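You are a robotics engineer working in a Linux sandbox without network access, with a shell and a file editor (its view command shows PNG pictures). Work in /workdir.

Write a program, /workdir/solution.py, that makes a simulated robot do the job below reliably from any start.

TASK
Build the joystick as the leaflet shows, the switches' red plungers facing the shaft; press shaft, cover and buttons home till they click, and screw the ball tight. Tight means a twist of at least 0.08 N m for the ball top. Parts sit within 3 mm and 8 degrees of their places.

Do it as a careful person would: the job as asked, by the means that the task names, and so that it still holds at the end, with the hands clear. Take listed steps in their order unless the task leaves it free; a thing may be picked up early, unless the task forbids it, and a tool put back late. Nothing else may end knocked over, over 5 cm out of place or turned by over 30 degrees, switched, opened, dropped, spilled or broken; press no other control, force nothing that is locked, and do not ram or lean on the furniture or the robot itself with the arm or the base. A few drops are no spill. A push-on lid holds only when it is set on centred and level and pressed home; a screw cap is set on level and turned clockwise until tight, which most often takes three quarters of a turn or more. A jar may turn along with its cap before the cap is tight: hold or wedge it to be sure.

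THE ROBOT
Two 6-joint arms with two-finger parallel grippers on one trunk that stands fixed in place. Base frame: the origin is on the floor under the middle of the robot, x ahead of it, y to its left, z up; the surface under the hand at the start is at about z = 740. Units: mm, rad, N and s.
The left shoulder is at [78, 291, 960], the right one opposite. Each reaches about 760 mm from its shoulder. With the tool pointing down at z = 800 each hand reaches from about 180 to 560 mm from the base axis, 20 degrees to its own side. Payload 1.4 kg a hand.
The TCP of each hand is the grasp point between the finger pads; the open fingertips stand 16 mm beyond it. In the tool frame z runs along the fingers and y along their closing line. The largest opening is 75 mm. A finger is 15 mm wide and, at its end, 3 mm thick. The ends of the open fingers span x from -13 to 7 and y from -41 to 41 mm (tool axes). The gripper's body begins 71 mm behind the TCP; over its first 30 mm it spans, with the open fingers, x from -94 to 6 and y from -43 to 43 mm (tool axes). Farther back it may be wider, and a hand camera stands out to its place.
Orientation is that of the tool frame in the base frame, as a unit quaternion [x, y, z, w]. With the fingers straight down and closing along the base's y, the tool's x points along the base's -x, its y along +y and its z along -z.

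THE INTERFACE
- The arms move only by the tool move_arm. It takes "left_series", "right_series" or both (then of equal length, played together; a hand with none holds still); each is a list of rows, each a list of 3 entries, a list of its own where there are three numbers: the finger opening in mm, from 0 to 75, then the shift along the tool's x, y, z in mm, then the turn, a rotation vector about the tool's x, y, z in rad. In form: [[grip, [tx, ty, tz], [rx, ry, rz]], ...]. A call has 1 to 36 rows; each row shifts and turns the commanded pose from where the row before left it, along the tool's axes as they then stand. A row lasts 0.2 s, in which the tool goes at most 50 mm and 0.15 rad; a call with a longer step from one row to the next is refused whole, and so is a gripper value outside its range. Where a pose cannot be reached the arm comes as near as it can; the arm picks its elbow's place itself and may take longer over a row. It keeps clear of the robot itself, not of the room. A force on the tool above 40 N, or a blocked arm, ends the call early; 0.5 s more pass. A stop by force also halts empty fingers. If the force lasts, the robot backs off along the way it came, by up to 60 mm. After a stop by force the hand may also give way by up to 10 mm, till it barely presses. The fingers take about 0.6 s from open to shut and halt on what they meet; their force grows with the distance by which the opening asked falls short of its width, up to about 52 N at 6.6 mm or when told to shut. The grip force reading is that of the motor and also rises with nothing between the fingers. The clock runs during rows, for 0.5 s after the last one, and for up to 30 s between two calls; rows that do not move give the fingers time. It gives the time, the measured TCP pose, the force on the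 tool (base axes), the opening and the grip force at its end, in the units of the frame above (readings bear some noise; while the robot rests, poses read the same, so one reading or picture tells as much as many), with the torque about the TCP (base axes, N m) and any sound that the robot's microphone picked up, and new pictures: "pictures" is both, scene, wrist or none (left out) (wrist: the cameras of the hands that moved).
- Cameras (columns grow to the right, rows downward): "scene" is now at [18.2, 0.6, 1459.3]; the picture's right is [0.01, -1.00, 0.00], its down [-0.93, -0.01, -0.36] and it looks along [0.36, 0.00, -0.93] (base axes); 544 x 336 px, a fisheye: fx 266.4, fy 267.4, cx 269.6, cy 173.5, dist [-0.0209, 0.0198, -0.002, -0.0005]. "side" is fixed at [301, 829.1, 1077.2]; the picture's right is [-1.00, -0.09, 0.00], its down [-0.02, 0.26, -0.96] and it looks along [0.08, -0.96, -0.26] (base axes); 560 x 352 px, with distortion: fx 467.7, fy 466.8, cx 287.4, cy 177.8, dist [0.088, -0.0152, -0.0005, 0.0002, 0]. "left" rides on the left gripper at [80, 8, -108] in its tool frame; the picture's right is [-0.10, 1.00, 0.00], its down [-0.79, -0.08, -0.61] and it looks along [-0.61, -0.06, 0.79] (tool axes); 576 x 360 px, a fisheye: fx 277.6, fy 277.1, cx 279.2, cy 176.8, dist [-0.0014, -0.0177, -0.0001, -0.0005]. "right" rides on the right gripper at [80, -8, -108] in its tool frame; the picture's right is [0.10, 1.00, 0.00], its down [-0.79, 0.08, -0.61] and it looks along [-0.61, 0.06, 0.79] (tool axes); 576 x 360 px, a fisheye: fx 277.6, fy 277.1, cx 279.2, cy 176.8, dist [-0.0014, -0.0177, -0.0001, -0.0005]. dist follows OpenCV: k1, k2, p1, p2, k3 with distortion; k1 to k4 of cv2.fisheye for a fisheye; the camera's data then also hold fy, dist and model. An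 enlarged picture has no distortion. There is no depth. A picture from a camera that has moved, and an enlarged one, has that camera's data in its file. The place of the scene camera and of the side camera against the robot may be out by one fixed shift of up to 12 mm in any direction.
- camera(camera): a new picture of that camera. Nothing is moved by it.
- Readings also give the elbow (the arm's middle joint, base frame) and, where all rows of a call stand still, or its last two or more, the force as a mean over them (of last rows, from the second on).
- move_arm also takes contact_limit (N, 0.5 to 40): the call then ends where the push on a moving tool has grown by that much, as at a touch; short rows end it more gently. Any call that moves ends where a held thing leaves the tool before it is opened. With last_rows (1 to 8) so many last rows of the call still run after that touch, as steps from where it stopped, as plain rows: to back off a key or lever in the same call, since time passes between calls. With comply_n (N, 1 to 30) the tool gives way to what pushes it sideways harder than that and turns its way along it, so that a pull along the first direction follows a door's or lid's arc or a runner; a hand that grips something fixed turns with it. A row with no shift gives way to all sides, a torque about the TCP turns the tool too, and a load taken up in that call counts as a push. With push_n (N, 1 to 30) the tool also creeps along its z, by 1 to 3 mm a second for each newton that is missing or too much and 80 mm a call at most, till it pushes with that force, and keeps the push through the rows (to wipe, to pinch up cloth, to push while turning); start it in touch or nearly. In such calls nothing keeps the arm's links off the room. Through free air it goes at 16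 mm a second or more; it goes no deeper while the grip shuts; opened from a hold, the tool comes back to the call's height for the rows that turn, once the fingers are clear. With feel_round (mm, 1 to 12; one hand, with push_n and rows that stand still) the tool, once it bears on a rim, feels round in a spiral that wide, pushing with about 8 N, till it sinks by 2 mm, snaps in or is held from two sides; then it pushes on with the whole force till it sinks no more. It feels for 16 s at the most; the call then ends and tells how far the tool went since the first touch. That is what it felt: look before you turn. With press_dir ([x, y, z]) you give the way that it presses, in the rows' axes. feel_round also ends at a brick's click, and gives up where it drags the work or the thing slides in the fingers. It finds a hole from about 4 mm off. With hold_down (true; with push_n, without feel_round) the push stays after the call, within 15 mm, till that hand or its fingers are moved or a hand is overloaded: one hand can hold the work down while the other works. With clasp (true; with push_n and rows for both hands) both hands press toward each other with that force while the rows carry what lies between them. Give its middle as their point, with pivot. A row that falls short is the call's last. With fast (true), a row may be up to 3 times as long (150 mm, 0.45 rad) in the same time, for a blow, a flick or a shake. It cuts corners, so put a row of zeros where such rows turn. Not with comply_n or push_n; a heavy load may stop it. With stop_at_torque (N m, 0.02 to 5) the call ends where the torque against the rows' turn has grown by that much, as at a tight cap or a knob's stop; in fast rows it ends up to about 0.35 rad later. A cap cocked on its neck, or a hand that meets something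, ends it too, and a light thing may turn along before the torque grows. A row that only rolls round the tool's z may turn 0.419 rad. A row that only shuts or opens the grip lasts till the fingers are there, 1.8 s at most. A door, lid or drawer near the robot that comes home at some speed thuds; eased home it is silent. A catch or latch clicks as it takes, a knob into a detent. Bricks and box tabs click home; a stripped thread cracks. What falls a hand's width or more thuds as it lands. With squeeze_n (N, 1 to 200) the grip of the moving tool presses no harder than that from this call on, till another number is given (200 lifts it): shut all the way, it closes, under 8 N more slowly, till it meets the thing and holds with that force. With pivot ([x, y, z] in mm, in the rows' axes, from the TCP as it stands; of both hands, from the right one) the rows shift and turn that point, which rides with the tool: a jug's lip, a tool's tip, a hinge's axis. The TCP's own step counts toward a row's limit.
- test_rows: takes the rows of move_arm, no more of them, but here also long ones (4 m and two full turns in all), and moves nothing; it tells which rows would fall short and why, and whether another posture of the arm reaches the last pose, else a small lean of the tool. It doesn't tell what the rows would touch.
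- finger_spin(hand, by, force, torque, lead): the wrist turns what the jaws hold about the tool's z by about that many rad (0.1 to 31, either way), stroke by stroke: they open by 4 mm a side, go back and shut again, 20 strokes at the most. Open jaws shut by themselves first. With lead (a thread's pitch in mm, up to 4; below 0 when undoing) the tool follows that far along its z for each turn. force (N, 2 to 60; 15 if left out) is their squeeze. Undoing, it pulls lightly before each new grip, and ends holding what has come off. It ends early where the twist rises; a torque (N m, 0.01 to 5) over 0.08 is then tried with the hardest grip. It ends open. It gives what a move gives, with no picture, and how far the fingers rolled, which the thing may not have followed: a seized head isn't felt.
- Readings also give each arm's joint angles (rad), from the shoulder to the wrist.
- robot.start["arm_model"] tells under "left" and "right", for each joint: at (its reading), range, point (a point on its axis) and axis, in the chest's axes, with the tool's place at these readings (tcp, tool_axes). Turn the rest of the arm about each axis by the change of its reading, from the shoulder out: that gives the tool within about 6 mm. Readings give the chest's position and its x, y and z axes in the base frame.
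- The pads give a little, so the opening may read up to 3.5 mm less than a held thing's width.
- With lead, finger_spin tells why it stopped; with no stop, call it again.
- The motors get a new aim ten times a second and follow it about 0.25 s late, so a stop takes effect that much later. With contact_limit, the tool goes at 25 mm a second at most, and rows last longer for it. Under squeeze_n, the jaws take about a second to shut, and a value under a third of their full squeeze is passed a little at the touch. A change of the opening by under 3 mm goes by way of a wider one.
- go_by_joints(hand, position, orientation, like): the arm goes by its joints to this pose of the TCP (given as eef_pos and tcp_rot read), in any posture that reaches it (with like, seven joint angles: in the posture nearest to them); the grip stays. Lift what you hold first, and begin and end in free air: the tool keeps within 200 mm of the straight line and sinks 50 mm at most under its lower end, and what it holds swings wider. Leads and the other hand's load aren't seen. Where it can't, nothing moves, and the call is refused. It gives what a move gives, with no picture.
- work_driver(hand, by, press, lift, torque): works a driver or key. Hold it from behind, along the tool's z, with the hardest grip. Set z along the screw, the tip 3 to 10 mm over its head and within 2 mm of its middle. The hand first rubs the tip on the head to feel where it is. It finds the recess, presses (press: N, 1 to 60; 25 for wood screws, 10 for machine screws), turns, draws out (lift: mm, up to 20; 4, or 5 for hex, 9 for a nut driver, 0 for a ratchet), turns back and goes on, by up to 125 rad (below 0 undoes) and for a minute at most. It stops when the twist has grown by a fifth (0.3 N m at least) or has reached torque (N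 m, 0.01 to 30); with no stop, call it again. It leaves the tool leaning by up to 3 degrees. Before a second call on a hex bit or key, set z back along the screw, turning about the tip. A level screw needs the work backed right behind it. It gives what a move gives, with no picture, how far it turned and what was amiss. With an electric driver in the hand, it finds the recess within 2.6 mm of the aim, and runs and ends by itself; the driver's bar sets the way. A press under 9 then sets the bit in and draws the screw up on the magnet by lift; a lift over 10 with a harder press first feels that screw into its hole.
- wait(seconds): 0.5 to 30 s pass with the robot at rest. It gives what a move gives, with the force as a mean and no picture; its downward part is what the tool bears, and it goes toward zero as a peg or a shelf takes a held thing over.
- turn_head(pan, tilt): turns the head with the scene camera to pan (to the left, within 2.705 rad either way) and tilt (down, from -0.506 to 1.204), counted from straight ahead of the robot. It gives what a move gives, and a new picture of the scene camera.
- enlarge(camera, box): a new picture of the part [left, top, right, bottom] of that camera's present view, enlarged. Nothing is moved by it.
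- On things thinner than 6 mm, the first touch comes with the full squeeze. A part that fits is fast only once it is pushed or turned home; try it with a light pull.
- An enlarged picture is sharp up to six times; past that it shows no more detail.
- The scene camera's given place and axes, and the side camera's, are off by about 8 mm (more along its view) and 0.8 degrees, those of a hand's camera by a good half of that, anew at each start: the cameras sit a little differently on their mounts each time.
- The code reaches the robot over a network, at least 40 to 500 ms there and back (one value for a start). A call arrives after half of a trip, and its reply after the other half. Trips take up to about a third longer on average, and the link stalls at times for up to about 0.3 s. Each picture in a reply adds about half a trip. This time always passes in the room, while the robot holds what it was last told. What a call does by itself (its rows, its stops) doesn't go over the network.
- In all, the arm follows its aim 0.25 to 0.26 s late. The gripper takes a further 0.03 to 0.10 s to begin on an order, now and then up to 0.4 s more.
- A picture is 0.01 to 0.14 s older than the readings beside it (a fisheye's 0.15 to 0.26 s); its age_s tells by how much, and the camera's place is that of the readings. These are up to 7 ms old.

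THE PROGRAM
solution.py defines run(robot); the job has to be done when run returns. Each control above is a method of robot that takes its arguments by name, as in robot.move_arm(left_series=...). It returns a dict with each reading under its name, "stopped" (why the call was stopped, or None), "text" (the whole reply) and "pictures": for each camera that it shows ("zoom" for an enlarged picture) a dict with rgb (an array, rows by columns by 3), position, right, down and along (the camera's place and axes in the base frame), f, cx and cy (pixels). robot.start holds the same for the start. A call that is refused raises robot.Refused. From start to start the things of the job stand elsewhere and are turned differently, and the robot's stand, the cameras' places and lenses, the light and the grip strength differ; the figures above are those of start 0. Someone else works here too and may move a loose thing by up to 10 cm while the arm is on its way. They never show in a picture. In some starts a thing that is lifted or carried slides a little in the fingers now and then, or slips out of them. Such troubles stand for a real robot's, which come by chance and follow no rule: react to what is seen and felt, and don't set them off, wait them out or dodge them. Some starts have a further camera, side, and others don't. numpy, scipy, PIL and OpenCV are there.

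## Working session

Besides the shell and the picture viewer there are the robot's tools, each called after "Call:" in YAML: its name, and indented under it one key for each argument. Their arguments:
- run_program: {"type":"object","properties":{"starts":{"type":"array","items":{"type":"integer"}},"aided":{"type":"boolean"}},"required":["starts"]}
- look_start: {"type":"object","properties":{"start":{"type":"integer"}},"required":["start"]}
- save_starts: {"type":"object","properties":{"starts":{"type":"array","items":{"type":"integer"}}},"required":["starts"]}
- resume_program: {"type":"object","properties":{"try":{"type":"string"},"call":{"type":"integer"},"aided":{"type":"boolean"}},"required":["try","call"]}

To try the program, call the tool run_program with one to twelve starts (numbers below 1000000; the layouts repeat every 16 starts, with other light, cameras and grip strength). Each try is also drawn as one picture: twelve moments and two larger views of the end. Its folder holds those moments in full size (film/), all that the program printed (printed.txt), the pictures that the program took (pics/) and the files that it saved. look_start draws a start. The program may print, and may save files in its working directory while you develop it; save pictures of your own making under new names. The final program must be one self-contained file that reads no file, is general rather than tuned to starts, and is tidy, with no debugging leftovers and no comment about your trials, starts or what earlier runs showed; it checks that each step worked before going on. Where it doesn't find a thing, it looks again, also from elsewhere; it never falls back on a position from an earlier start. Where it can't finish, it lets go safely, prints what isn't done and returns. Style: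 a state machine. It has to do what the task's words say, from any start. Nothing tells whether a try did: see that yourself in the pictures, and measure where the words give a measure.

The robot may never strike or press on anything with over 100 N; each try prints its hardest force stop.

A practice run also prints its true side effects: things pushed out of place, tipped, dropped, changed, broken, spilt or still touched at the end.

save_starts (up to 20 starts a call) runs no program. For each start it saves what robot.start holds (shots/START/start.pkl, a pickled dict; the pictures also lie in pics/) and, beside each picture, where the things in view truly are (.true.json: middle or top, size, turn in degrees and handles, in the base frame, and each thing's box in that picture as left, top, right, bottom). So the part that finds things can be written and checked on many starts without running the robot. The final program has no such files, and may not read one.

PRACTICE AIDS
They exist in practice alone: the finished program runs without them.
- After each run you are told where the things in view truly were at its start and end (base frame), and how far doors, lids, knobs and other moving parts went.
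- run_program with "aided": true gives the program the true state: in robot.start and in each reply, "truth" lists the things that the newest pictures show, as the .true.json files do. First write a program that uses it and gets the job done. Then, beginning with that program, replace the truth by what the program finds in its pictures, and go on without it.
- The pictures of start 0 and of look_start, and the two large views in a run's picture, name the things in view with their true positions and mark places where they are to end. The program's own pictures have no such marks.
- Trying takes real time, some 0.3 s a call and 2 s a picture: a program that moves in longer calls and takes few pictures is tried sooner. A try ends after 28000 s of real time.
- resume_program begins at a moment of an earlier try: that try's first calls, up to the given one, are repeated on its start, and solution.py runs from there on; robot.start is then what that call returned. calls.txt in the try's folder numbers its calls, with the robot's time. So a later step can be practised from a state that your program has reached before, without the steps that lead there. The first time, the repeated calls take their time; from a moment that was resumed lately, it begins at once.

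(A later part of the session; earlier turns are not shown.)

```bash
cd /workdir; cat src/a_geom.py src/b_kin.py src/c_parts.py
```

```text
import math
from dataclasses import dataclass, field, replace
from functools import cached_property, lru_cache
from itertools import product

import cv2
import numpy as np
from scipy.spatial import ConvexHull, cKDTree
from scipy.spatial.transform import Rotation

# ----------------------------------------------------------------------------
# Poses: 4 x 4 matrices, lengths in mm, angles in rad
# ----------------------------------------------------------------------------

UP = np.array([0.0, 0.0, 1.0])


def rot(vector):
    return cv2.Rodrigues(np.asarray(vector, float))[0]


def rotvec(matrix):
    return Rotation.from_matrix(matrix).as_rotvec()


def pose(position=(0, 0, 0), matrix=None, yaw=0.0):
    out = np.eye(4)
    out[:3, :3] = rot(UP * yaw) if matrix is None else matrix
    out[:3, 3] = position
    return out


def inverse(p):
    return np.linalg.inv(p)


def apply(p, points):
    return np.asarray(points, float) @ p[:3, :3].T + p[:3, 3]


def shifted(p, by):
    out = np.array(p)
    out[..., :3, 3] += by
    return out


def nudged(p, step):
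    """The pose shifted by step[:3] and turned about its own origin by step[3:]."""
    return pose(p[:3, 3] + step[:3], rot(step[3:]) @ p[:3, :3])


def difference(a, b):
    """The step that nudges pose b into pose a."""
    return np.r_[a[:3, 3] - b[:3, 3], rotvec(a[:3, :3] @ b[:3, :3].T)]


def heading(p):
    return math.atan2(p[1, 0] - p[0, 1], p[0, 0] + p[1, 1])


def lean(p):
    return math.acos(np.clip(p[2, 2], -1, 1))


def wrap(angle, period=2 * math.pi):
    return (angle + period / 2) % period - period / 2


def swing(a, b):
    """The least rotation that turns direction a into direction b."""
    axis = np.cross(a, b)
    size = np.linalg.norm(axis)
    return rot(axis * math.atan2(size, np.dot(a, b)) / max(size, 1e-12))


def norm(v):
    return float(np.linalg.norm(v))


# ----------------------------------------------------------------------------
# Shapes: the edges that a camera sees of a thing, and the solids that hide them
# ----------------------------------------------------------------------------


def circle(radius, centre=(0, 0), count=24):
    a = np.arange(count) * 2 * math.pi / count
    return np.c_[np.cos(a), np.sin(a)] * radius + centre


def rectangle(width, depth, centre=(0, 0), corner=0.0):
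    points = []
    for k, (sx, sy) in enumerate([(1, 1), (-1, 1), (-1, -1), (1, -1)]):
        for a in np.linspace(0, math.pi / 2, 5 if corner else 1) + k * math.pi / 2:
            points.append([sx * (width / 2 - corner) + corner * math.cos(a),
                           sy * (depth / 2 - corner) + corner * math.sin(a)])
    return np.array(points) + centre


def at_height(outline, z):
    return np.c_[outline, np.full(len(outline), float(z))]


def hull(points):
    """The planes (outward normal, offset) round these points."""
    return np.unique(ConvexHull(points).equations.round(5), axis=0)


def outside(points, solids):
    """How far each point is outside the nearest of the convex solids."""
    return np.min([(planes[:, :-1] @ points.T + planes[:, -1:]).max(0) for planes in solids], 0)


def placed(solids, place):
    back = inverse(place)
    return [planes @ back for planes in solids]


def hidden(points, eye, solids, skin=0.25):
    """Which points have one of the convex solids between them and the eye."""
    out = np.zeros(len(points), bool)
    rays = eye - points
    for planes in solids:
        depth = points @ planes[:, :3].T + planes[:, 3] + skin
        rate = rays @ planes[:, :3].T
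        rate[np.abs(rate) < 1e-9] = 1e-9
        cross = -depth / rate
        enter = np.where(rate < 0, cross, 0).max(1)
        leave = np.where(rate > 0, cross, 1).min(1)
        out |= np.maximum(enter, 0) < np.minimum(leave, 1)
    return out


class Shape:
    def __init__(self, spacing):
        self.spacing = spacing
        self.points = np.zeros((0, 3))
        self.tangents = np.zeros((0, 3))
        self.cones = []
        self.balls = []
        self.solids = []

    def line(self, a, b):
        a, b = np.array(a, float), np.array(b, float)
        count = max(1, round(norm(b - a) / self.spacing))
        along = (np.arange(count)[:, None] + 0.5) / count
        self.points = np.r_[self.points, a + along * (b - a)]
        self.tangents = np.r_[self.tangents, np.tile((b - a) / norm(b - a), (count, 1))]

    def lines(self, corners):
        for a, b in zip(corners, corners[1:]):
            self.line(a, b)

    def loop(self, outline, z):
        self.lines(at_height(np.r_[outline, outline[:1]], z))

    def ring(self, radius, z, centre=(0, 0)):
        unit = circle(1, count=max(10, round(2 * math.pi * radius / self.spacing)))
        self.points = np.r_[self.points, at_height(unit * radius + centre, z)]
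        self.tangents = np.r_[self.tangents, at_height(unit[:, ::-1] * [-1, 1], 0)]

    def solid(self, outline, bottom, top):
        self.solids.append(hull(np.r_[at_height(outline, bottom), at_height(outline, top)]))

    def block(self, width, depth, bottom, top, centre=(0, 0), corner=0.0, foot=True):
        outline = rectangle(width, depth, centre, corner)
        self.solid(outline, bottom, top)
        self.loop(outline, top)
        if foot:
            self.loop(outline, bottom)
        for x, y in rectangle(width - 2 * corner, depth - 2 * corner, centre):
            self.cones.append((x, y, corner, bottom, corner, top))

    def cone(self, low, high, centre=(0, 0), rims=(True, True)):
        """A piece of a turned part from (radius, z) low to (radius, z) high."""
        self.cones.append((*centre, *low, *high))
        self.solids.append(hull(np.concatenate(
            [at_height(circle(r, centre, 20), z) for r, z in (low, high)])))
        for (r, z), drawn in zip((low, high), rims):
            if drawn:
                self.ring(r, z, centre)

    def add(self, other, place, edges=True):
        self.solids += placed(other.solids, place)
        if edges:
            self.points = np.r_[self.points, apply(place, other.points)]
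            self.tangents = np.r_[self.tangents, other.tangents @ place[:3, :3].T]
            for x, y, r0, z0, r1, z1 in other.cones:
                x, y, z = apply(place, [x, y, 0])
                self.cones.append((x, y, r0, z0 + z, r1, z1 + z))
            self.balls += [(apply(place, centre), radius) for centre, radius in other.balls]
        return self

    @cached_property
    def skin(self):
        """Points spread over the surface, for keeping clear of it."""
        rim = np.concatenate([self.edges(eye)[0] for eye in np.r_[np.eye(3), -np.eye(3)] * 1e3])
        step = float(np.clip(np.ptp(rim, axis=0).max() / 30, 3, 14))
        grid = np.mgrid[tuple(slice(a, b + step, step) for a, b in zip(rim.min(0), rim.max(0)))]
        grid = grid.reshape(3, -1).T
        points = [rim]
        for planes in self.solids:
            depths = grid @ planes[:, :3].T + planes[:, 3]
            depth, normals = depths.max(1), planes[depths.argmax(1), :3]
            near = np.abs(depth) <= step / 2
            points.append(grid[near] - depth[near, None] * normals[near])
        points = np.concatenate(points)
        return points[np.unique((points / step).round(), axis=0, return_index=True)[1]]

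    @cached_property
    def envelope(self):
        """A convex solid of few faces round the whole shape."""
        normals = np.r_[at_height(circle(1, count=12), 0), [UP, -UP]]
        return np.c_[normals, -(self.skin @ normals.T).max(0)]

    def edges(self, eye):
        """Points and directions of all edges and outlines for an eye there."""
        points, tangents = [self.points], [self.tangents]
        for x, y, r0, z0, r1, z1 in self.cones:
            reach = math.hypot(eye[0] - x, eye[1] - y)
            ratio = (r0 + (r1 - r0) * (eye[2] - z0) / (z1 - z0)) / max(reach, 1e-6)
            if abs(ratio) >= 1:
                continue
            count = max(1, round((z1 - z0) / self.spacing))
            along = (np.arange(count)[:, None] + 0.5) / count
            for side in (1, -1) if r0 + r1 else (1,):
                a = math.atan2(eye[1] - y, eye[0] - x) + side * math.acos(ratio)
                low = np.array([x + r0 * math.cos(a), y + r0 * math.sin(a), z0])
                run = np.array([x + r1 * math.cos(a), y + r1 * math.sin(a), z1]) - low
                points.append(low + along * run)
                tangents.append(np.tile(run / norm(run), (count, 1)))
        for centre, radius in self.balls:
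            away = norm(eye - centre)
            frame = swing(UP, (eye - centre) / away)
            unit = circle(1, count=round(2 * math.pi * radius / self.spacing))
            rim = radius * math.sqrt(max(1 - (radius / away) ** 2, 0))
            points.append(centre + at_height(unit * rim, radius ** 2 / away) @ frame.T)
            tangents.append(at_height(unit[:, ::-1] * [-1, 1], 0) @ frame.T)
        return np.concatenate(points), np.concatenate(tangents)
# ----------------------------------------------------------------------------
# Arm geometry. Joints: swivel, shoulder, elbow, wrist pitch, wrist side, roll
# ----------------------------------------------------------------------------

SIDES = {"left": 1, "right": -1}
UPPER_ARM, FOREARM, WRIST = 264.0, (245.0, 60.0), 74.0
WRIST_TO_TCP = np.array([44.0, 0.0, 166.3])
FLIP = np.diag([-1.0, 1.0, -1.0])
JOINT_LOW = np.array([-1.6, -1.0, 0.45, -1.535, -1.5, -2.059])
JOINT_HIGH = np.array([1.6, 2.05, 3.0, 1.535, 1.5, 2.059])
STIFFNESS = np.array([80.0, 80.0, 80.0, 10.0, 10.0, 10.0]) * 1000  # N mm per rad
FRICTION = np.array([6, 14, 11, 8, 9, 7]) * 1e-3  # rad by which a joint trails its aim


def swivel_point(side):
    return np.array([60.0, 300.0 * side, 960.0])


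def chain(side, q):
    """The tool's pose, and a point on each joint's axis with that axis."""
    swivel = rot(UP * q[0])
    across = swivel[:, 1]
    shoulder = swivel_point(side) + 20 * swivel[:, 0]
    elbow = shoulder + rot(across * q[1]) @ UP * UPPER_ARM
    fore = rot(across * (q[1] + q[2] - math.pi / 2)) @ swivel
    pitch = elbow + fore @ [FOREARM[0], 0, FOREARM[1]]
    link = rot(across * (q[1] + q[2] + q[3] - math.pi)) @ swivel
    wrist = pitch - link[:, 2] * WRIST
    hand = link @ rot([q[4], 0, 0])
    tool = hand @ rot(UP * q[5]) @ FLIP
    points = np.array([swivel_point(side), shoulder, elbow, pitch, wrist, wrist])
    axes = np.array([UP, across, across, across, link[:, 0], hand[:, 2]])
    return pose(wrist + tool @ WRIST_TO_TCP, tool), points, axes


def forward(side, q):
    return chain(side, q)[0]


def jacobian(side, q):
    tool, points, axes = chain(side, q)
    return np.r_[np.cross(axes, tool[:3, 3] - points).T, axes.T]


def joints_for(side, tool):
    """The elbow-up joint angles of tool poses; NaN for those that are too far away."""
    wrist = tool[..., :3, 3] - tool[..., :3, :3] @ WRIST_TO_TCP - swivel_point(side)
    x, y, z = np.moveaxis(wrist, -1, 0)
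    swivel = np.arctan2(y, x)
    m = np.moveaxis(tool[..., :3, :3] @ FLIP, (-2, -1), (0, 1))
    ahead = np.cos(swivel) * m[0] + np.sin(swivel) * m[1]
    across = np.cos(swivel) * m[1] - np.sin(swivel) * m[0]
    pitch = np.arctan2(ahead[2], m[2, 2])
    out = np.hypot(x, y) - 20 + WRIST * np.sin(pitch)
    up = z + WRIST * np.cos(pitch)
    fore = math.hypot(*FOREARM)
    cosine = (out ** 2 + up ** 2 - UPPER_ARM ** 2 - fore ** 2) / (2 * UPPER_ARM * fore)
    bend = np.arccos(np.where(np.abs(cosine) < 1, cosine, np.nan))
    shoulder = np.arctan2(out, up) - np.arctan2(fore * np.sin(bend), UPPER_ARM + fore * cosine)
    elbow = bend + math.atan2(FOREARM[1], FOREARM[0])
    return np.stack([swivel, shoulder, elbow, pitch + math.pi - shoulder - elbow,
                     -np.arcsin(np.clip(across[2], -1, 1)), np.arctan2(across[0], across[1])], -1)


def within_limits(q, slack=0.005):
    return np.clip(q, JOINT_LOW + slack, JOINT_HIGH - slack)


def hand_down(position, yaw=0.0, tilt=0.0):
    """Fingers down, the camera looking along yaw; tilt leans the fingertips that way."""
    return pose(position, rot(UP * yaw) @ rot([0, -tilt, 0]) @ FLIP)


def read_joints(hand, reply):
    """Joint angles from a reply, sharpened by the finer reading of the TCP's place."""
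    side = SIDES[hand]
    a = reply[hand + "_joint angles"]
    q = np.array([-side * a[0], a[1], a[3], a[4], side * (a[5] - math.pi / 2), side * a[6]])
    lever = jacobian(side, q)[:3]
    miss = np.array(reply[hand + "_eef_pos"]) - forward(side, q)[:3, 3]
    return q + lever.T @ np.linalg.solve(lever @ lever.T + np.eye(3) * 150 ** 2, miss)


# ----------------------------------------------------------------------------
# The gripper, in the tool frame
# ----------------------------------------------------------------------------

TIP = 16.0
# Sections through a finger: z, its back edge's x, its inner and its outer face's y.
FINGER = [(TIP, -5.5, 0, 2.8), (-12, -31, 0.7, 7.6), (-37, -54, 2.1, 18), (-52, -98, 3, 26),
          (-71, -98, 3, 26)]


def box(xs, ys, zs):
    return np.array([[x, y, z] for x in xs for y in ys for z in zs], float)


HAND_BOXES = [box((-98, 8), (-46, 46), (-57, -112)), box((-80, -8), (-36, 36), (-112, -280)),
              box((0, 96), (-22, 22), (-93, -124))]
HAND_SOLIDS = [hull(corners) for corners in HAND_BOXES]


@lru_cache
def finger_solids(gap):
    return [hull([[x, side * (gap / 2 + y), z] for z, back, *faces in pair
                  for x in (back, 5.3) for y in faces])
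            for side in (1, -1) for pair in zip(FINGER, FINGER[1:])]


def gripper_corners(gap):
    return np.concatenate(HAND_BOXES + [box((back, 5.3), (-gap / 2 - y, gap / 2 + y), [z])
                                        for z, back, _, y in FINGER])


def finger_outline(gap):
    """The edges of the fingers that the hand's own camera sees against the table."""
    shape = Shape(1.0)
    for side in (1, -1):
        for corners in ([(4.88, 3.18, 13), (5.0, 7.55, -12), (5.1, 14.96, -30)],
                        [(4.87, 0.6, 15.3), (4.87, 2.2, 15.3)], [(3, 0, 15.3), (-4.1, 0, 15.3)],
                        [(-6.1, 0, 15), (-16.8, -0.08, 3), (-34.9, 1.02, -17)]):
            shape.spacing = max(0.4, norm(np.subtract(corners[0], corners[1])) / 14)
            shape.lines([(x, side * (gap / 2 + y), z) for x, y, z in corners])
    return shape
# ----------------------------------------------------------------------------
# The parts, each in a frame at the middle of its underside
# ----------------------------------------------------------------------------

TABLE = 740.0
AXIS = (0.0, 16.0)
BUTTON_HOLES = [(22.0, -44.0), (-22.0, -44.0)]
PLATE_TOP, PEDESTAL_TOP, SOCKET_TOP = 13.0, 24.0, 24.4
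COVER_TOP, BOSS_TOP = 34.0, 49.0
BALL_CENTRE = (0.0, 0.0, 16.0)
SHAFT_IN_HOLDER = pose([-27, 0, 6])
SWITCH_SEATS = [pose([*AXIS, 0], yaw=k * math.pi / 2) @ pose([0, -25, PEDESTAL_TOP])
                for k in range(4)]


def base_shape():
    shape = Shape(2.0)
    shape.block(94.8, 130.6, 2.2, PLATE_TOP, corner=6.5)
    shape.loop(rectangle(59.75, 27.75, (0, -44)), 13.9)
    for hole in BUTTON_HOLES:
        shape.ring(5.8, 14.7, hole)
    shape.block(22.7, 22.7, PLATE_TOP, SOCKET_TOP, AXIS, foot=False)
    shape.loop(rectangle(13.6, 13.6, AXIS), SOCKET_TOP)
    pedestal = Shape(1.5)
    pedestal.block(28.05, 16.05, PLATE_TOP - PEDESTAL_TOP, 0)
    for pin in [(10, 4), (-10, -4)]:
        pedestal.cone((1.48, 0), (1.48, 7.0), pin, rims=(False, False))
    for seat in SWITCH_SEATS:
        shape.add(pedestal, seat)
    return shape


def switch_shape():
    """The plunger points along y."""
    shape = Shape(1.0)
    shape.block(28, 16, 0, 10, corner=1.6)
    for hole in [(10, 4), (-10, -4)]:
        shape.ring(1.79, 10, hole)
    shape.loop(rectangle(6.1, 5.1, (0, 5.5)), 10)
    shape.block(6, 4.25, 2.6, 7.6, (0, 10.12))
    shape.spacing = 2.0
    for y in (3.9, -3.9):
        shape.block(6, 0.8, 2.5, 7.4, (-17, y))
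    shape.spacing = 1.0
    return shape


def shaft_shape():
    shape = Shape(1.5)
    shape.block(10, 10, 0, 10)
    shape.cone((4.9, 10), (4.9, 80), rims=(False, True))
    shape.cone((2.9, 81), (2.9, 89), rims=(False, False))
    return shape


def holder_shape():
    shape = Shape(2.0)
    shape.block(100, 44, 0, 4.6, corner=4)
    shape.block(23.1, 23.1, 4.6, 16.6, SHAFT_IN_HOLDER[:2, 3])
    shape.loop(rectangle(13, 13, SHAFT_IN_HOLDER[:2, 3]), 16.6)
    return shape


def ring_shape():
    shape = Shape(1.0)
    shape.cone((11.5, 0), (11.5, 12))
    shape.ring(6.5, 12)
    return shape


def cover_shape():
    shape = Shape(2.5)
    shape.block(96, 132, 0, COVER_TOP, corner=8)
    shape.spacing = 1.5
    shape.cone((21.9, COVER_TOP), (21.9, BOSS_TOP), AXIS)
    shape.ring(9.9, BOSS_TOP, AXIS)
    for hole in BUTTON_HOLES:
        shape.ring(12.2, COVER_TOP, hole)
    arrow = np.array([[-4.5, 28], [4.5, 28], [0, 36.3]])
    for k in range(4):
        shape.loop(arrow @ rot(UP * k * math.pi / 2)[:2, :2] + AXIS, COVER_TOP)
    return shape


def button_shape():
    shape = Shape(1.0)
    shape.cone((11.85, 0), (11.85, 17.5))
    shape.cone((14.5, 17.5), (14.5, 21), rims=(True, False))
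    shape.cone((10.9, 22), (10.9, 27.2), rims=(False, True))
    return shape


def sleeve_shape():
    shape = Shape(1.0)
    shape.cone((19, 0), (19, 2.6))
    shape.cone((8.5, 2.6), (8.5, 31.4))
    shape.ring(5.25, 31.4)
    return shape


def ball_shape():
    shape = Shape(1.0)
    shape.balls.append((np.array(BALL_CENTRE), 17.0))
    shape.solids.append(hull(np.concatenate(
        [at_height(circle(16.6 * math.cos(a), count=12), 16 + 16.6 * math.sin(a))
         for a in np.linspace(-1.2, 1.3, 6)])))
    return shape


def leaflet_shape():
    shape = Shape(6.0)
    corners = np.array([[-210, 90, 265], [-210, -94, 3], [210, -94, 3], [210, 90, 265]], float)
    shape.lines(corners)
    shape.solids.append(hull(np.r_[corners, corners + [0, 6, -3]]))
    return shape


def feeder_shape():
    shape = Shape(4.0)
    shape.block(120, 104, 0, 74, corner=4)
    return shape


@dataclass
class Hold:
    """A way to hold a part: between which point, how wide, the camera facing which ways."""
    point: tuple
    width: float
    yaws: tuple = tuple(np.arange(24) * math.pi / 12)
    cost: float = 0.0
    pad: tuple = (-0.5, 0, 10.3)  # where that point lies in the tool's frame

    def spread(self, skew):
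        """How wide the part is for jaws that meet it at this angle."""
        return self.width + 20 * abs(skew)

    def grasp(self, yaw, tilt):
        """The tool in the part's frame."""
        return hand_down(self.point, yaw, tilt) @ inverse(pose(self.pad))


@dataclass(eq=False)
class Kind:
    name: str
    shape: Shape
    colour: str  # of the patch that gives it away in a view from above
    patch: tuple  # that patch's radius and height, and how far off the middle it may lie
    period: float = 2 * math.pi  # it looks the same when turned by this; 0 for a round thing
    holds: tuple = ()
    margin: float = 2.0
    rough: bool = False  # it is only an obstacle, and its shape is a rough one
    twist: float = 0.0  # how far the hand has to turn it before letting go

    @property
    def height(self):
        return self.shape.skin[:, 2].max()

    @property
    def radius(self):
        return np.linalg.norm(self.shape.skin[:, :2], axis=1).max()


ALONG_X, ALONG_Y = (0, math.pi), (math.pi / 2, -math.pi / 2)
LEAFLET = Kind("leaflet", leaflet_shape(), "light", (100, 80, 25), margin=14, rough=True)
FEEDER = Kind("label feeder", feeder_shape(), "dark", (55, 50, 50), math.pi, margin=25, rough=True)
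HOLDER = Kind("holder", holder_shape(), "dark", (22, 4, 35))
BASE = Kind("base", base_shape(), "dark", (50, 10, 35), margin=0)
COVER = Kind("cover", cover_shape(), "light", (66, 30, 25), holds=(Hold((*AXIS, 43), 43.8),))
SWITCH = Kind("switch", switch_shape(), "red", (4, 9, 12), holds=(
    Hold((0, 2.1, 8), 20.2, ALONG_X), Hold((-2.9, 0, 8), 33.8, ALONG_Y, 0.5)))
SHAFT = Kind("shaft", shaft_shape(), "dark", (5, 5, 45), math.pi / 2, (Hold((0, 0, 66), 9.8),))
RING = Kind("ring", ring_shape(), "light", (11, 12, 8), 0, (Hold((0, 0, 8.5), 23),))
BUTTON = Kind("button", button_shape(), "green", (14, 20, 8), 0, (Hold((0, 0, 21.2), 29),))
SLEEVE = Kind("sleeve", sleeve_shape(), "dark", (18, 5, 10), 0, (Hold((0, 0, 22), 17),))
BALL = Kind("ball", ball_shape(), "blue", (16, 16, 8), 0,
            (Hold(BALL_CENTRE, 34, pad=(-2.5, 0, 6.5)),), twist=1.0)
KIT = [LEAFLET, COVER, BASE, FEEDER, HOLDER, BALL, *[BUTTON] * 2, *[SWITCH] * 4, RING, SLEEVE,
       SHAFT]
```

```bash
cd /workdir; cat src/d_vision.py src/e_world.py
```

```text
# ----------------------------------------------------------------------------
# Vision: fitting the edges of a shape to an enlarged picture
# ----------------------------------------------------------------------------


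@dataclass
class Fit:
    pose: np.ndarray
    score: float = 0.0
    count: int = 0
    information: np.ndarray = field(default_factory=lambda: np.zeros((6, 6)))

    @property
    def merit(self):
        return self.score * self.count / (self.count + 15)


def camera_pose(data):
    u, _, vt = np.linalg.svd(np.c_[data["right"], data["down"], data["along"]])
    return pose(data["position"], u @ vt)


def sample(image, where):
    where = where.astype(np.float32)
    return cv2.remap(image, where[..., 0], where[..., 1], cv2.INTER_LINEAR,
                     borderMode=cv2.BORDER_REPLICATE)


class Picture:
    """An enlarged picture. All poses in here are in the camera's frame."""

    def __init__(self, data):
        self.rgb = np.ascontiguousarray(data["rgb"])
        self.focal = data["f"]
        self.centre = np.array([data["cx"], data["cy"]])
        self.size = np.array(self.rgb.shape[1::-1])
        self.read = camera_pose(data)
        self.blockers = []
        self.tone = cv2.GaussianBlur(np.log(self.rgb.astype(np.float32) + 25), (0, 0), 0.9)
        grain = np.median(np.linalg.norm(self.tone[2:] - self.tone[:-2], axis=2))
        self.faint = max(0.025, 2.2 * float(grain))
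        self.edge_maps = {}

    def pixels(self, points):
        return points[..., :2] / np.maximum(points[..., 2:], 1) * self.focal + self.centre

    def inside(self, pixels, border=3):
        return ((pixels > border) & (pixels < self.size - 1 - border)).all(-1)

    def visible_edges(self, shape, at, framed=True):
        """Edge points of the shape (in its frame) and their normals in the picture."""
        eye = inverse(at)[:3, 3]
        points, tangents = shape.edges(eye)
        keep = ~hidden(points, eye, shape.solids)
        seen = apply(at, points)
        keep &= ~hidden(seen, np.zeros(3), self.blockers, skin=0) & (seen[:, 2] > 30)
        if framed:
            keep &= self.inside(self.pixels(seen))
        seen = seen[keep]
        run = self.pixels(seen + 0.1 * tangents[keep] @ at[:3, :3].T) - self.pixels(seen)
        run /= np.linalg.norm(run, axis=1, keepdims=True) + 1e-9
        return points[keep], run[:, ::-1] * [-1, 1]

    def nearest_edges(self, pixels, normals, reach):
        """Offset along each normal to the likeliest edge, and that edge's strength."""
        steps = np.arange(-math.ceil(reach) - 2, math.ceil(reach) + 3.0)
        across = pixels[:, None] + steps[:, None] * normals[:, None]
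        along = normals[:, None, ::-1] * [1.5, -1.5]
        profile = sum(sample(self.tone, across + k * along) for k in (-1, 0, 1)) / 3
        slope = np.linalg.norm(profile[:, 2:] - profile[:, :-2], axis=2)
        before, here, after = slope[:, :-2], slope[:, 1:-1], slope[:, 2:]
        steps = steps[2:-2]
        merit = np.sqrt(np.minimum(here, 0.5)) * np.exp(-0.5 * (steps / (0.6 * reach)) ** 2)
        merit *= (here >= before) & (here > after)
        best = np.arange(len(pixels)), merit.argmax(1)
        a, b, c = before[best], here[best], after[best]
        offset = steps[best[1]] + np.clip(0.5 * (a - c) / (a - 2 * b + c - 1e-9), -0.5, 0.5)
        return offset, b * (merit[best] > 0)

    def refine(self, shape, start, expected, spread, reaches=(8, 6, 4, 3, 2, 2)):
        """Least-squares pose, held to the expected one by its covariance `spread`."""
        fit = Fit(start)
        prior = np.linalg.inv(spread)
        for reach in reaches:
            points, normals = self.visible_edges(shape, fit.pose)
            if len(points) < 15:
                return Fit(start)
            seen = apply(fit.pose, points)
            offset, strength = self.nearest_edges(self.pixels(seen), normals, reach)
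            pull = np.c_[normals, -(normals * seen[:, :2]).sum(1) / seen[:, 2]]
            pull *= self.focal / seen[:, 2:]
            slopes = np.c_[pull, np.cross(seen - fit.pose[:3, 3], pull)]
            weight = np.clip((strength / self.faint - 1) / 3, 0, 1)
            weight *= (2 / reach) ** 2 / (1 + (offset / (0.35 * reach)) ** 2) ** 2
            information = slopes.T @ (slopes * weight[:, None])
            step = np.linalg.solve(information + prior, slopes.T @ (weight * offset)
                                   + prior @ difference(expected, fit.pose))
            good = (np.abs(offset - slopes @ step) < 1.2) & (strength > 1.3 * self.faint)
            fit = Fit(nudged(fit.pose, step), float(good.mean()), len(points), information)
        return fit

    @cached_property
    def edge_layers(self):
        """Edge strength in eight directions."""
        dx, dy = (cv2.Sobel(self.tone, cv2.CV_32F, *d) / 4 for d in ((1, 0), (0, 1)))
        xx, xy, yy = (np.einsum("ijk,ijk->ij", a, b) for a, b in ((dx, dx), (dx, dy), (dy, dy)))
        slopes = [np.sqrt(np.abs((xx + yy) / 2 + (xx - yy) / 2 * math.cos(a) + xy * math.sin(a)))
                  for a in np.arange(8) * math.pi / 4]
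        return [(255 * np.sqrt(np.clip((slopes[k] - slopes[k - 4]) / (5 * self.faint) - 0.1, 0, 1)))
                .astype(np.uint8) for k in range(8)]

    def edge_map(self, blur):
        """The layers widened by `blur` pixels, with a neutral border for all beyond the frame."""
        if blur not in self.edge_maps:
            wide = (cv2.blur(cv2.dilate(layer, np.ones((blur, blur), np.uint8)), (blur, blur))
                    for layer in self.edge_layers)
            self.edge_maps[blur] = np.array([np.pad(layer, 1, constant_values=90) for layer in wide])
        return self.edge_maps[blur]

    def agreement(self, shape, start, grid, maps):
        """How well the shape's edges lie on the picture's, for each shift in the grid."""
        points, normals = self.visible_edges(shape, start, framed=False)
        if len(points) < 15:
            return np.zeros(len(grid))
        every = np.linspace(0, len(points) - 1, min(len(points), 120)).astype(int)
        layer = np.round(np.arctan2(*normals[every].T[::-1]) * 8 / math.pi).astype(int) % 8
        seen = apply(start, points[every]).T.astype(np.float32)
        x, y, z = seen[:, None] + grid.T.astype(np.float32)[:, :, None]
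        scale = float(self.focal) / np.maximum(z, 1)
        column, row = ((value * scale + float(centre + 1.5)).astype(np.int32).clip(0, int(size + 1))
                       for value, centre, size in zip((x, y), self.centre, self.size))
        return maps[layer, row, column].sum(1) / (len(every) + 10)

    def starts(self, shape, middle, doubt, up, period):
        """Poses round this one, slid and turned about `up`, the most promising first."""
        distance, scale = norm(middle[:3, 3]), self.focal / middle[2, 3]
        radius = np.linalg.norm(shape.skin, axis=1).max()
        shift = 2.5 * max(doubt[:2]) + doubt[2]
        stride = max(2.5 / scale, shift / 12)
        maps = self.edge_map(2 * round(stride * scale / 2) + 1)
        grid = np.array([[x, y, 0] for x in ladder(shift, stride) for y in ladder(shift, stride)])
        grid = grid @ swing(UP, up).T
        found = []
        for turn in ladder(min(2.5 * doubt[5], period / 2), min(1.5 * stride / radius, 0.15)):
            for farther in ladder(2 * doubt[2] / distance, 1.5 * stride / radius):
                start = nudged(middle, np.r_[middle[:3, 3] * farther, up * turn])
                merit = self.agreement(shape, start, grid, maps)
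                for _ in range(2):
                    best = merit.argmax()
                    found.append((merit[best], shifted(start, grid[best])))
                    merit[np.linalg.norm(grid - grid[best], axis=1) < 2.5 * stride] = 0
        return [start for _, start in sorted(found, key=lambda item: -item[0])]

    def search(self, shape, expected, spread, up, period=2 * math.pi, tries=4):
        """The best fit within `spread` of the expected pose, which may be turned about `up`."""
        def best_from(starts):
            turns = [np.r_[0, 0, 0, up * (difference(at, expected)[3:] @ up)] for at in starts]
            return max((self.refine(shape, start, nudged(expected, turn), spread)
                        for start, turn in zip(starts, turns)), key=lambda fit: fit.merit)

        basis = np.kron(np.eye(2), swing(UP, up))
        doubt = np.sqrt(np.diag(basis.T @ spread @ basis))
        best = best_from(self.starts(shape, expected, doubt, up, period)[:tries])
        for _ in range(4):
            starts = [best.pose]
            if 0.3 < best.score < 0.7 and doubt[:3].max() > 4:
                near = np.minimum(doubt, [1.5, 1.5, 3, 0, 0, 0.02])
                starts += self.starts(shape, best.pose, near, up, period)[:2]
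            again = best_from(starts)
            if again.merit < best.merit + 0.01:
                break
            best = again
        return best


def ladder(limit, step):
    count = round(limit / step)
    return np.arange(-count, count + 1) * step


def spread_of(frame, shift, turn):
    """A pose covariance from deviations along and about the axes of a frame."""
    basis = np.kron(np.eye(2), frame[:3, :3])
    return basis @ np.diag(np.r_[shift, turn].astype(float) ** 2) @ basis.T


def lens(focal, cx, cy):
    return np.array([[focal, 0, cx], [0, focal, cy], [0, 0, 1]])


def zoom_box(whole, direction, angle):
    """The box in a fisheye picture round a direction (camera axes), `angle` to each side."""
    off = math.hypot(*direction[:2]) + 1e-9
    middle = whole["f"] * direction[:2] / off * math.atan2(off, direction[2])
    half = int(np.clip(whole["f"] * angle, 48, 150))
    limit = np.array(whole["rgb"].shape[1::-1]) - 1 - half
    x, y = np.clip(middle + [whole["cx"], whole["cy"]], half, limit).astype(int).tolist()
    return [x - half, y - half, x + half, y + half]


def top_view(tiles, scale=1.4, xs=(150, 860), ys=(-450, 520)):
    """Enlarged scene pictures joined into one that looks straight down on the bench."""
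    eye = np.array(tiles[0]["position"])
    data = {"position": eye, "right": [0, -1, 0], "down": [-1, 0, 0], "along": [0, 0, -1],
            "f": scale * (eye[2] - TABLE), "cx": scale * (ys[1] - eye[1]),
            "cy": scale * (xs[1] - eye[0])}
    size = (round(scale * (ys[1] - ys[0])), round(scale * (xs[1] - xs[0])))
    rays = camera_pose(data)[:3, :3] @ inverse(lens(data["f"], data["cx"], data["cy"]))
    total, weights = np.zeros((*size[::-1], 3), np.float32), np.zeros(size[::-1], np.float32)
    for tile in tiles:
        warp = inverse(lens(tile["f"], tile["cx"], tile["cy"]) @ camera_pose(tile)[:3, :3].T @ rays)
        inner = np.pad(np.ones(np.subtract(tile["rgb"].shape[:2], 4), np.uint8), 2)
        weight = cv2.warpPerspective(cv2.distanceTransform(inner, cv2.DIST_L1, 3), warp, size) ** 2
        rgb = cv2.warpPerspective(tile["rgb"].astype(np.float32), warp, size)
        both = (weight > 1) & (weights > 1)
        if both.sum() > 500:
            rgb *= np.median((total[both] / weights[both, None] + 1) / (rgb[both] + 1), axis=0)
        total += rgb * weight[..., None]
        weights += weight
    data["rgb"] = total / (weights[..., None] + 1e-6)
    return Picture(data)


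def colour_masks(picture):
    """Which pixels have which colour, judged against the blue mat that fills the middle."""
    tone = np.log(cv2.GaussianBlur(picture.rgb.astype(np.float32), (0, 0), 1.0) + 8)
    rows, columns = tone.shape[:2]
    middle = np.s_[rows // 3:rows * 5 // 6:3, columns // 4:columns * 3 // 4:3]
    shown = picture.rgb.any(2)
    mat = np.median(tone[middle][shown[middle]], 0)
    red, green, blue = np.moveaxis(tone - mat, 2, 0)
    warm, leafy = red - blue, green - (red + blue) / 2
    level = (tone[..., 1] * 40).clip(0, 255).astype(np.uint8)
    glare = (green > 0.1) & (level - cv2.medianBlur(level, 61).astype(int) > 6)
    return {"mat": (abs(warm) < 0.16) & (abs(leafy) < 0.1) & (abs(green) < 0.6) & ~glare,
            "light": ((green > 0.05) & (warm > 0.2) | glare) & (warm < 1.1) & (abs(leafy) < 0.17),
            "dark": (green < -0.25) & (warm > 0.12) & (abs(leafy) < 0.2) & shown,
            "green": (leafy > 0.35) & (warm < 0.8),
            "blue": warm < -0.45,
            "red": (warm > 0.7) & (leafy < -0.1)}


def patches(mask, clutter, radius, allowed, count):
    """The pixels where the mask best makes a patch of this radius with little round it."""
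    inner, outer, crowd = (cv2.blur(layer.astype(np.float32), (2 * round(half) + 1,) * 2)
                           for layer, half in ((mask, 0.8 * radius), (mask, 1.6 * radius),
                                               (clutter, 1.3 * radius + 25)))
    response = (inner - 0.8 * (4 * outer - inner) / 3) * (1 - 0.9 * crowd) * allowed
    for _ in range(count):
        y, x = np.unravel_index(response.argmax(), response.shape)
        if response[y, x] < 0.05:
            return
        yield np.array([x, y])
        cv2.circle(response, (int(x), int(y)), round(2 * radius + 8), 0, -1)


def large_areas(mask, share):
    """The pixels of the mask's connected areas that have at least this share of the largest."""
    _, labels, stats, _ = cv2.connectedComponentsWithStats(mask.astype(np.uint8))
    areas = np.r_[0, stats[1:, cv2.CC_STAT_AREA]]
    return np.argwhere((areas >= max(1, share * areas.max()))[labels])[:, ::-1].astype(np.int32)
# ----------------------------------------------------------------------------
# The world: one Kalman filter over the things' poses and the errors of arms and cameras
# ----------------------------------------------------------------------------

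GOOD_FIT = 0.55
MOUNT_DOUBT = [3.5, 3.5, 5, 0.007, 0.007, 0.007]
ARM_DOUBT = [0.012, 0.02, 0.02, 0.025, 0.025, 0.07, 0.015, 0.015]  # six offsets, two sags
SCENE_DOUBT = [9, 9, 9, 0.012, 0.012, 0.012]


class Thing:
    """A thing on the bench. One that sits in another has a seat in its host's frame."""

    def __init__(self, kind, block):
        self.kind, self.block = kind, block
        self.pose = self.host = self.seat = None
        self.riders = []
        self.held = False

    @property
    def place(self):
        return self.pose if self.host is None else self.host.pose @ self.seat

    @property
    def shape(self):
        if not self.riders:
            return self.kind.shape
        shape = Shape(self.kind.shape.spacing).add(self.kind.shape, pose())
        for rider in self.riders:
            shape.add(rider.kind.shape, rider.seat, edges=rider.kind in (COVER, SHAFT))
        shape.skin = np.concatenate(
            [self.kind.shape.skin] + [apply(r.seat, r.kind.shape.skin) for r in self.riders])
        return shape

    def sit(self, host, seat):
        self.lose()
        self.host, self.seat = host, seat
        host.riders.append(self)

    def lose(self):
        if self.host:
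            self.host.riders.remove(self)
        self.pose = self.host = self.seat = None


@dataclass
class View:
    """A picture, with the joint readings and the camera's nominal pose on its carrier."""
    camera: str
    picture: Picture
    mount: np.ndarray
    joints: np.ndarray = None


class World:
    def __init__(self):
        doubts = {"left": MOUNT_DOUBT + ARM_DOUBT, "right": MOUNT_DOUBT + ARM_DOUBT,
                  "scene": SCENE_DOUBT, **{k: [1] * 6 for k in range(len(KIT))}}
        ends = np.cumsum([len(doubt) for doubt in doubts.values()])
        self.blocks = {key: slice(end - len(doubts[key]), end) for key, end in zip(doubts, ends)}
        self.covariance = np.diag(np.concatenate(list(doubts.values())) ** 2)
        self.trims = {camera: np.zeros(len(doubts[camera])) for camera in [*SIDES, "scene"]}
        self.things = [Thing(kind, self.blocks[k]) for k, kind in enumerate(KIT)]
        self.arms, self.bench = {}, None

    def all(self, kind):
        return [thing for thing in self.things if thing.kind is kind]

    def the(self, kind):
        return self.all(kind)[0]

    def standing(self):
        return [thing for thing in self.things if thing.pose is not None]

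    def missing(self):
        return [thing for thing in self.things
                if thing.pose is None and thing.host is None and not thing.held]

    def joint_errors(self, hand, q, trim=None):
        """True minus read joint angles; shoulder and elbow sag with the arm's reach."""
        trim = self.trims[hand] if trim is None else trim
        fore = np.sin(q[..., 1] + q[..., 2])
        errors = np.zeros_like(q) + trim[6:12]
        errors[..., 1] += trim[12] * (np.sin(q[..., 1]) + fore - 1.2)
        errors[..., 2] += trim[13] * (fore - 0.7)
        return errors

    def camera(self, view, trim=None):
        trim = self.trims[view.camera] if trim is None else trim
        mount = nudged(view.mount, trim[:6])
        if view.joints is None:
            return mount
        errors = self.joint_errors(view.camera, view.joints, trim)
        return forward(SIDES[view.camera], view.joints + errors) @ mount

    def put(self, thing, at, shift, turn):
        """Believe the thing to stand there, give or take so much sideways and in yaw."""
        thing.lose()
        thing.pose = at
        self.covariance[thing.block] = self.covariance[:, thing.block] = 0
        loose = 8 if thing.kind.rough else 1
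        doubt = np.array([shift, shift, 0.4 * loose, 0.004 * loose, 0.004 * loose,
                          turn if thing.kind.period else 0.01])
        self.covariance[thing.block, thing.block] = np.diag(doubt ** 2)

    def doubt(self, thing, shift, turn):
        more = np.array([shift, shift, 0.1, 0.001, 0.001, turn if thing.kind.period else 0])
        self.covariance[thing.block, thing.block] += np.diag(more ** 2)

    def expect(self, view, thing):
        """The thing's pose in the camera (None: the tool's), its slopes and its covariance."""
        def seen(trim):
            if thing is None:
                return inverse(nudged(view.mount, trim[:6]))
            return inverse(self.camera(view, trim)) @ thing.pose

        trim = self.trims[view.camera]
        expected = seen(trim)
        slopes = np.zeros((6, len(self.covariance)))
        slopes[:, self.blocks[view.camera]] = np.transpose(
            [difference(seen(trim + step), expected) / 1e-4 for step in np.eye(len(trim)) * 1e-4])
        wobble = np.array([0.15] * 3 + [0.002] * 3)
        if thing is not None:
            slopes[:, thing.block] = np.kron(np.eye(2), self.camera(view)[:3, :3].T)
            wobble = np.array([0.7] * 3 + [0.003] * 3) * (2 if view.joints is None else 1)
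            wobble *= 6 if thing.kind.rough else 1
        return expected, slopes, slopes @ self.covariance @ slopes.T + np.diag(wobble ** 2)

    def find(self, view, thing, shift=0.0, turn=0.0):
        """The best fit of a thing that may have moved by about so much."""
        expected, _, spread = self.expect(view, thing)
        up = self.camera(view)[2, :3]
        spread = spread + spread_of(inverse(self.camera(view)), [shift, shift, 0], [0, 0, turn])
        period = thing.kind.period if lean(thing.pose) < 0.3 else 2 * math.pi
        return view.picture.search(thing.shape, expected, spread, up, period)

    def learn(self, view, thing, shape, fit):
        """Take a fit into the filter; returns the pose as this very picture has it."""
        if thing is not None:
            turn = heading(self.camera(view) @ fit.pose @ inverse(thing.pose))
            if abs(turn) > 0.15:
                thing.pose = nudged(thing.pose, np.r_[0, 0, 0, UP * turn])
        expected, slopes, spread = self.expect(view, thing)
        fit = view.picture.refine(shape, fit.pose, expected, spread, (3, 2, 2))
        gain = self.covariance @ slopes.T
        step = gain @ np.linalg.solve(spread, difference(fit.pose, expected))
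        weight = np.linalg.solve(np.eye(6) + fit.information @ spread, fit.information)
        self.covariance -= gain @ (weight + weight.T) / 2 @ gain.T
        for camera, trim in self.trims.items():
            trim += step[self.blocks[camera]]
        for other in self.standing():
            other.pose = nudged(other.pose, step[other.block])
        return self.camera(view) @ fit.pose

    def solids_near(self, thing, reach=170):
        return [planes for other in self.standing()
                if other is not thing and not other.kind.rough
                and norm(other.pose[:3, 3] - thing.pose[:3, 3]) < reach
                for planes in placed(other.shape.solids, other.pose)]


class Survey:
    """Checks the known things in a view from above, and looks for the missing ones."""

    def __init__(self, world, view):
        self.world, self.view, self.picture = world, view, view.picture
        self.masks = colour_masks(self.picture)
        self.rim = cv2.convexHull(large_areas(self.masks["mat"], 0.15))
        bench = cv2.fillConvexPoly(np.zeros(self.picture.size[::-1], np.uint8), self.rim, 1)
        self.allowed = cv2.dilate(bench, np.ones((15, 161), np.uint8))
        self.free = np.ones_like(bench)

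    def whole(self):
        """The view shows all of the bench."""
        world = self.world
        for thing in world.standing():
            fit = world.find(self.view, thing)
            if fit.score > GOOD_FIT and self.is_new(thing, fit):
                self.accept(thing, fit)
            else:
                thing.pose = None
        for thing in world.missing():
            self.discover(thing)
        world.bench = self.on_level(self.rim[:, 0], 0)[:, :2]

    def partial(self):
        """The view shows a part of the bench."""
        for thing in self.world.standing():
            self.take_up(thing, Fit(self.world.expect(self.view, thing)[0]))
        for thing in self.world.missing():
            if not thing.kind.rough:
                self.discover(thing)

    def on_level(self, pixels, height):
        """Where these pixels look at this height above the table."""
        camera = self.world.camera(self.view)
        flat = (np.atleast_2d(pixels) - self.picture.centre) / self.picture.focal
        rays = at_height(flat, 1) @ camera[:3, :3].T
        return camera[:3, 3] + rays * (TABLE + height - camera[2, 3]) / rays[:, 2:]

    def area(self, thing, fit):
        pixels = self.picture.pixels(apply(fit.pose, thing.kind.shape.skin)).clip(-9000, 9000)
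        return cv2.fillConvexPoly(np.zeros_like(self.free), cv2.convexHull(np.int32(pixels)), 1)

    def is_new(self, thing, fit):
        """Whether the fit covers mostly what is neither mat nor a thing found before."""
        area = self.area(thing, fit)
        return (area * self.free * ~self.masks["mat"]).sum() > 0.45 * area.sum()

    def accept(self, thing, fit):
        self.world.learn(self.view, thing, thing.shape, fit)
        self.take_up(thing, fit)

    def take_up(self, thing, fit):
        self.free[cv2.dilate(self.area(thing, fit), np.ones((5, 5), np.uint8)) > 0] = 0
        if thing.riders:
            self.picture.blockers += placed(thing.shape.solids, fit.pose)

    def leaflet_guess(self):
        """The largest light area stands on the edge that is nearest to the robot."""
        light = self.masks["light"] * self.free * self.allowed
        area = large_areas(light, 1)
        rim = area[np.roll(light, -4, 0)[area[:, 1], area[:, 0]] == 0]
        points = self.on_level(rim, 3)[:, :2]
        guesses = []
        for yaw in ladder(0.6, 0.01) if len(area) > 20000 else ():
            depth, side = (points @ rot(UP * yaw)[:2, :2]).T
            front = 3 * np.bincount((depth / 3).round().clip(0).astype(int)).argmax()
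            edge = side[abs(depth - front) < 3]
            at = pose(yaw=yaw) @ pose([front + 94, np.median(edge), TABLE], yaw=-math.pi / 2)
            guesses.append((len(edge), at))
        return [max(guesses, key=lambda guess: guess[0])[1]] if guesses else []

    def guesses(self, kind):
        if kind is LEAFLET:
            return self.leaflet_guess()
        radius, height, _ = kind.patch
        scale = self.picture.focal / (self.picture.read[2, 3] - TABLE - height)
        clutter = (self.masks["light"] | self.masks["dark"]) * self.free
        pixels = patches(self.masks[kind.colour] * self.free, clutter, radius * scale,
                         self.allowed, 6)
        return [pose([*self.on_level(pixel, height)[0, :2], TABLE], yaw=-math.pi / 2)
                for pixel in pixels]

    def in_holder(self):
        """Whether the shaft is seen standing in its holder."""
        holder = self.world.the(HOLDER)
        if holder.pose is None:
            return False
        expected = self.world.expect(self.view, holder)[0] @ SHAFT_IN_HOLDER
        spread = spread_of(expected, [1.5, 1.5, 1], [0.04, 0.04, 0.05])
        fit = self.picture.search(SHAFT.shape, expected, spread, expected[:3, 2], SHAFT.period)
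        return fit.score > GOOD_FIT

    def discover(self, thing):
        kind, camera = thing.kind, self.world.camera(self.view)
        if kind is SHAFT and self.in_holder():
            thing.sit(self.world.the(HOLDER), SHAFT_IN_HOLDER)
            return
        turn = {LEAFLET: 0.015, FEEDER: 0.1}.get(kind, 3 if kind.period else 0.01)
        best, slack = Fit(None), kind.patch[2] / 2.5
        covered = any(rider.kind is COVER for rider in thing.riders)
        for guess in self.guesses(COVER if covered else kind):
            expected = inverse(camera) @ guess
            spread = spread_of(expected, [slack, slack, 3], [0.012, 0.012, turn])
            fit = self.picture.search(thing.shape, expected, spread, camera[2, :3], kind.period, 8)
            if fit.merit > best.merit and self.is_new(thing, fit):
                best = fit
            if best.score > 0.8:
                break
        if best.score > {LEAFLET: 0.1, FEEDER: 0.4, RING: 0.45}.get(kind, GOOD_FIT):
            at = camera @ best.pose
            self.world.put(thing, pose([*at[:2, 3], TABLE], yaw=heading(at)), 100, 1)
            self.accept(thing, best)
```

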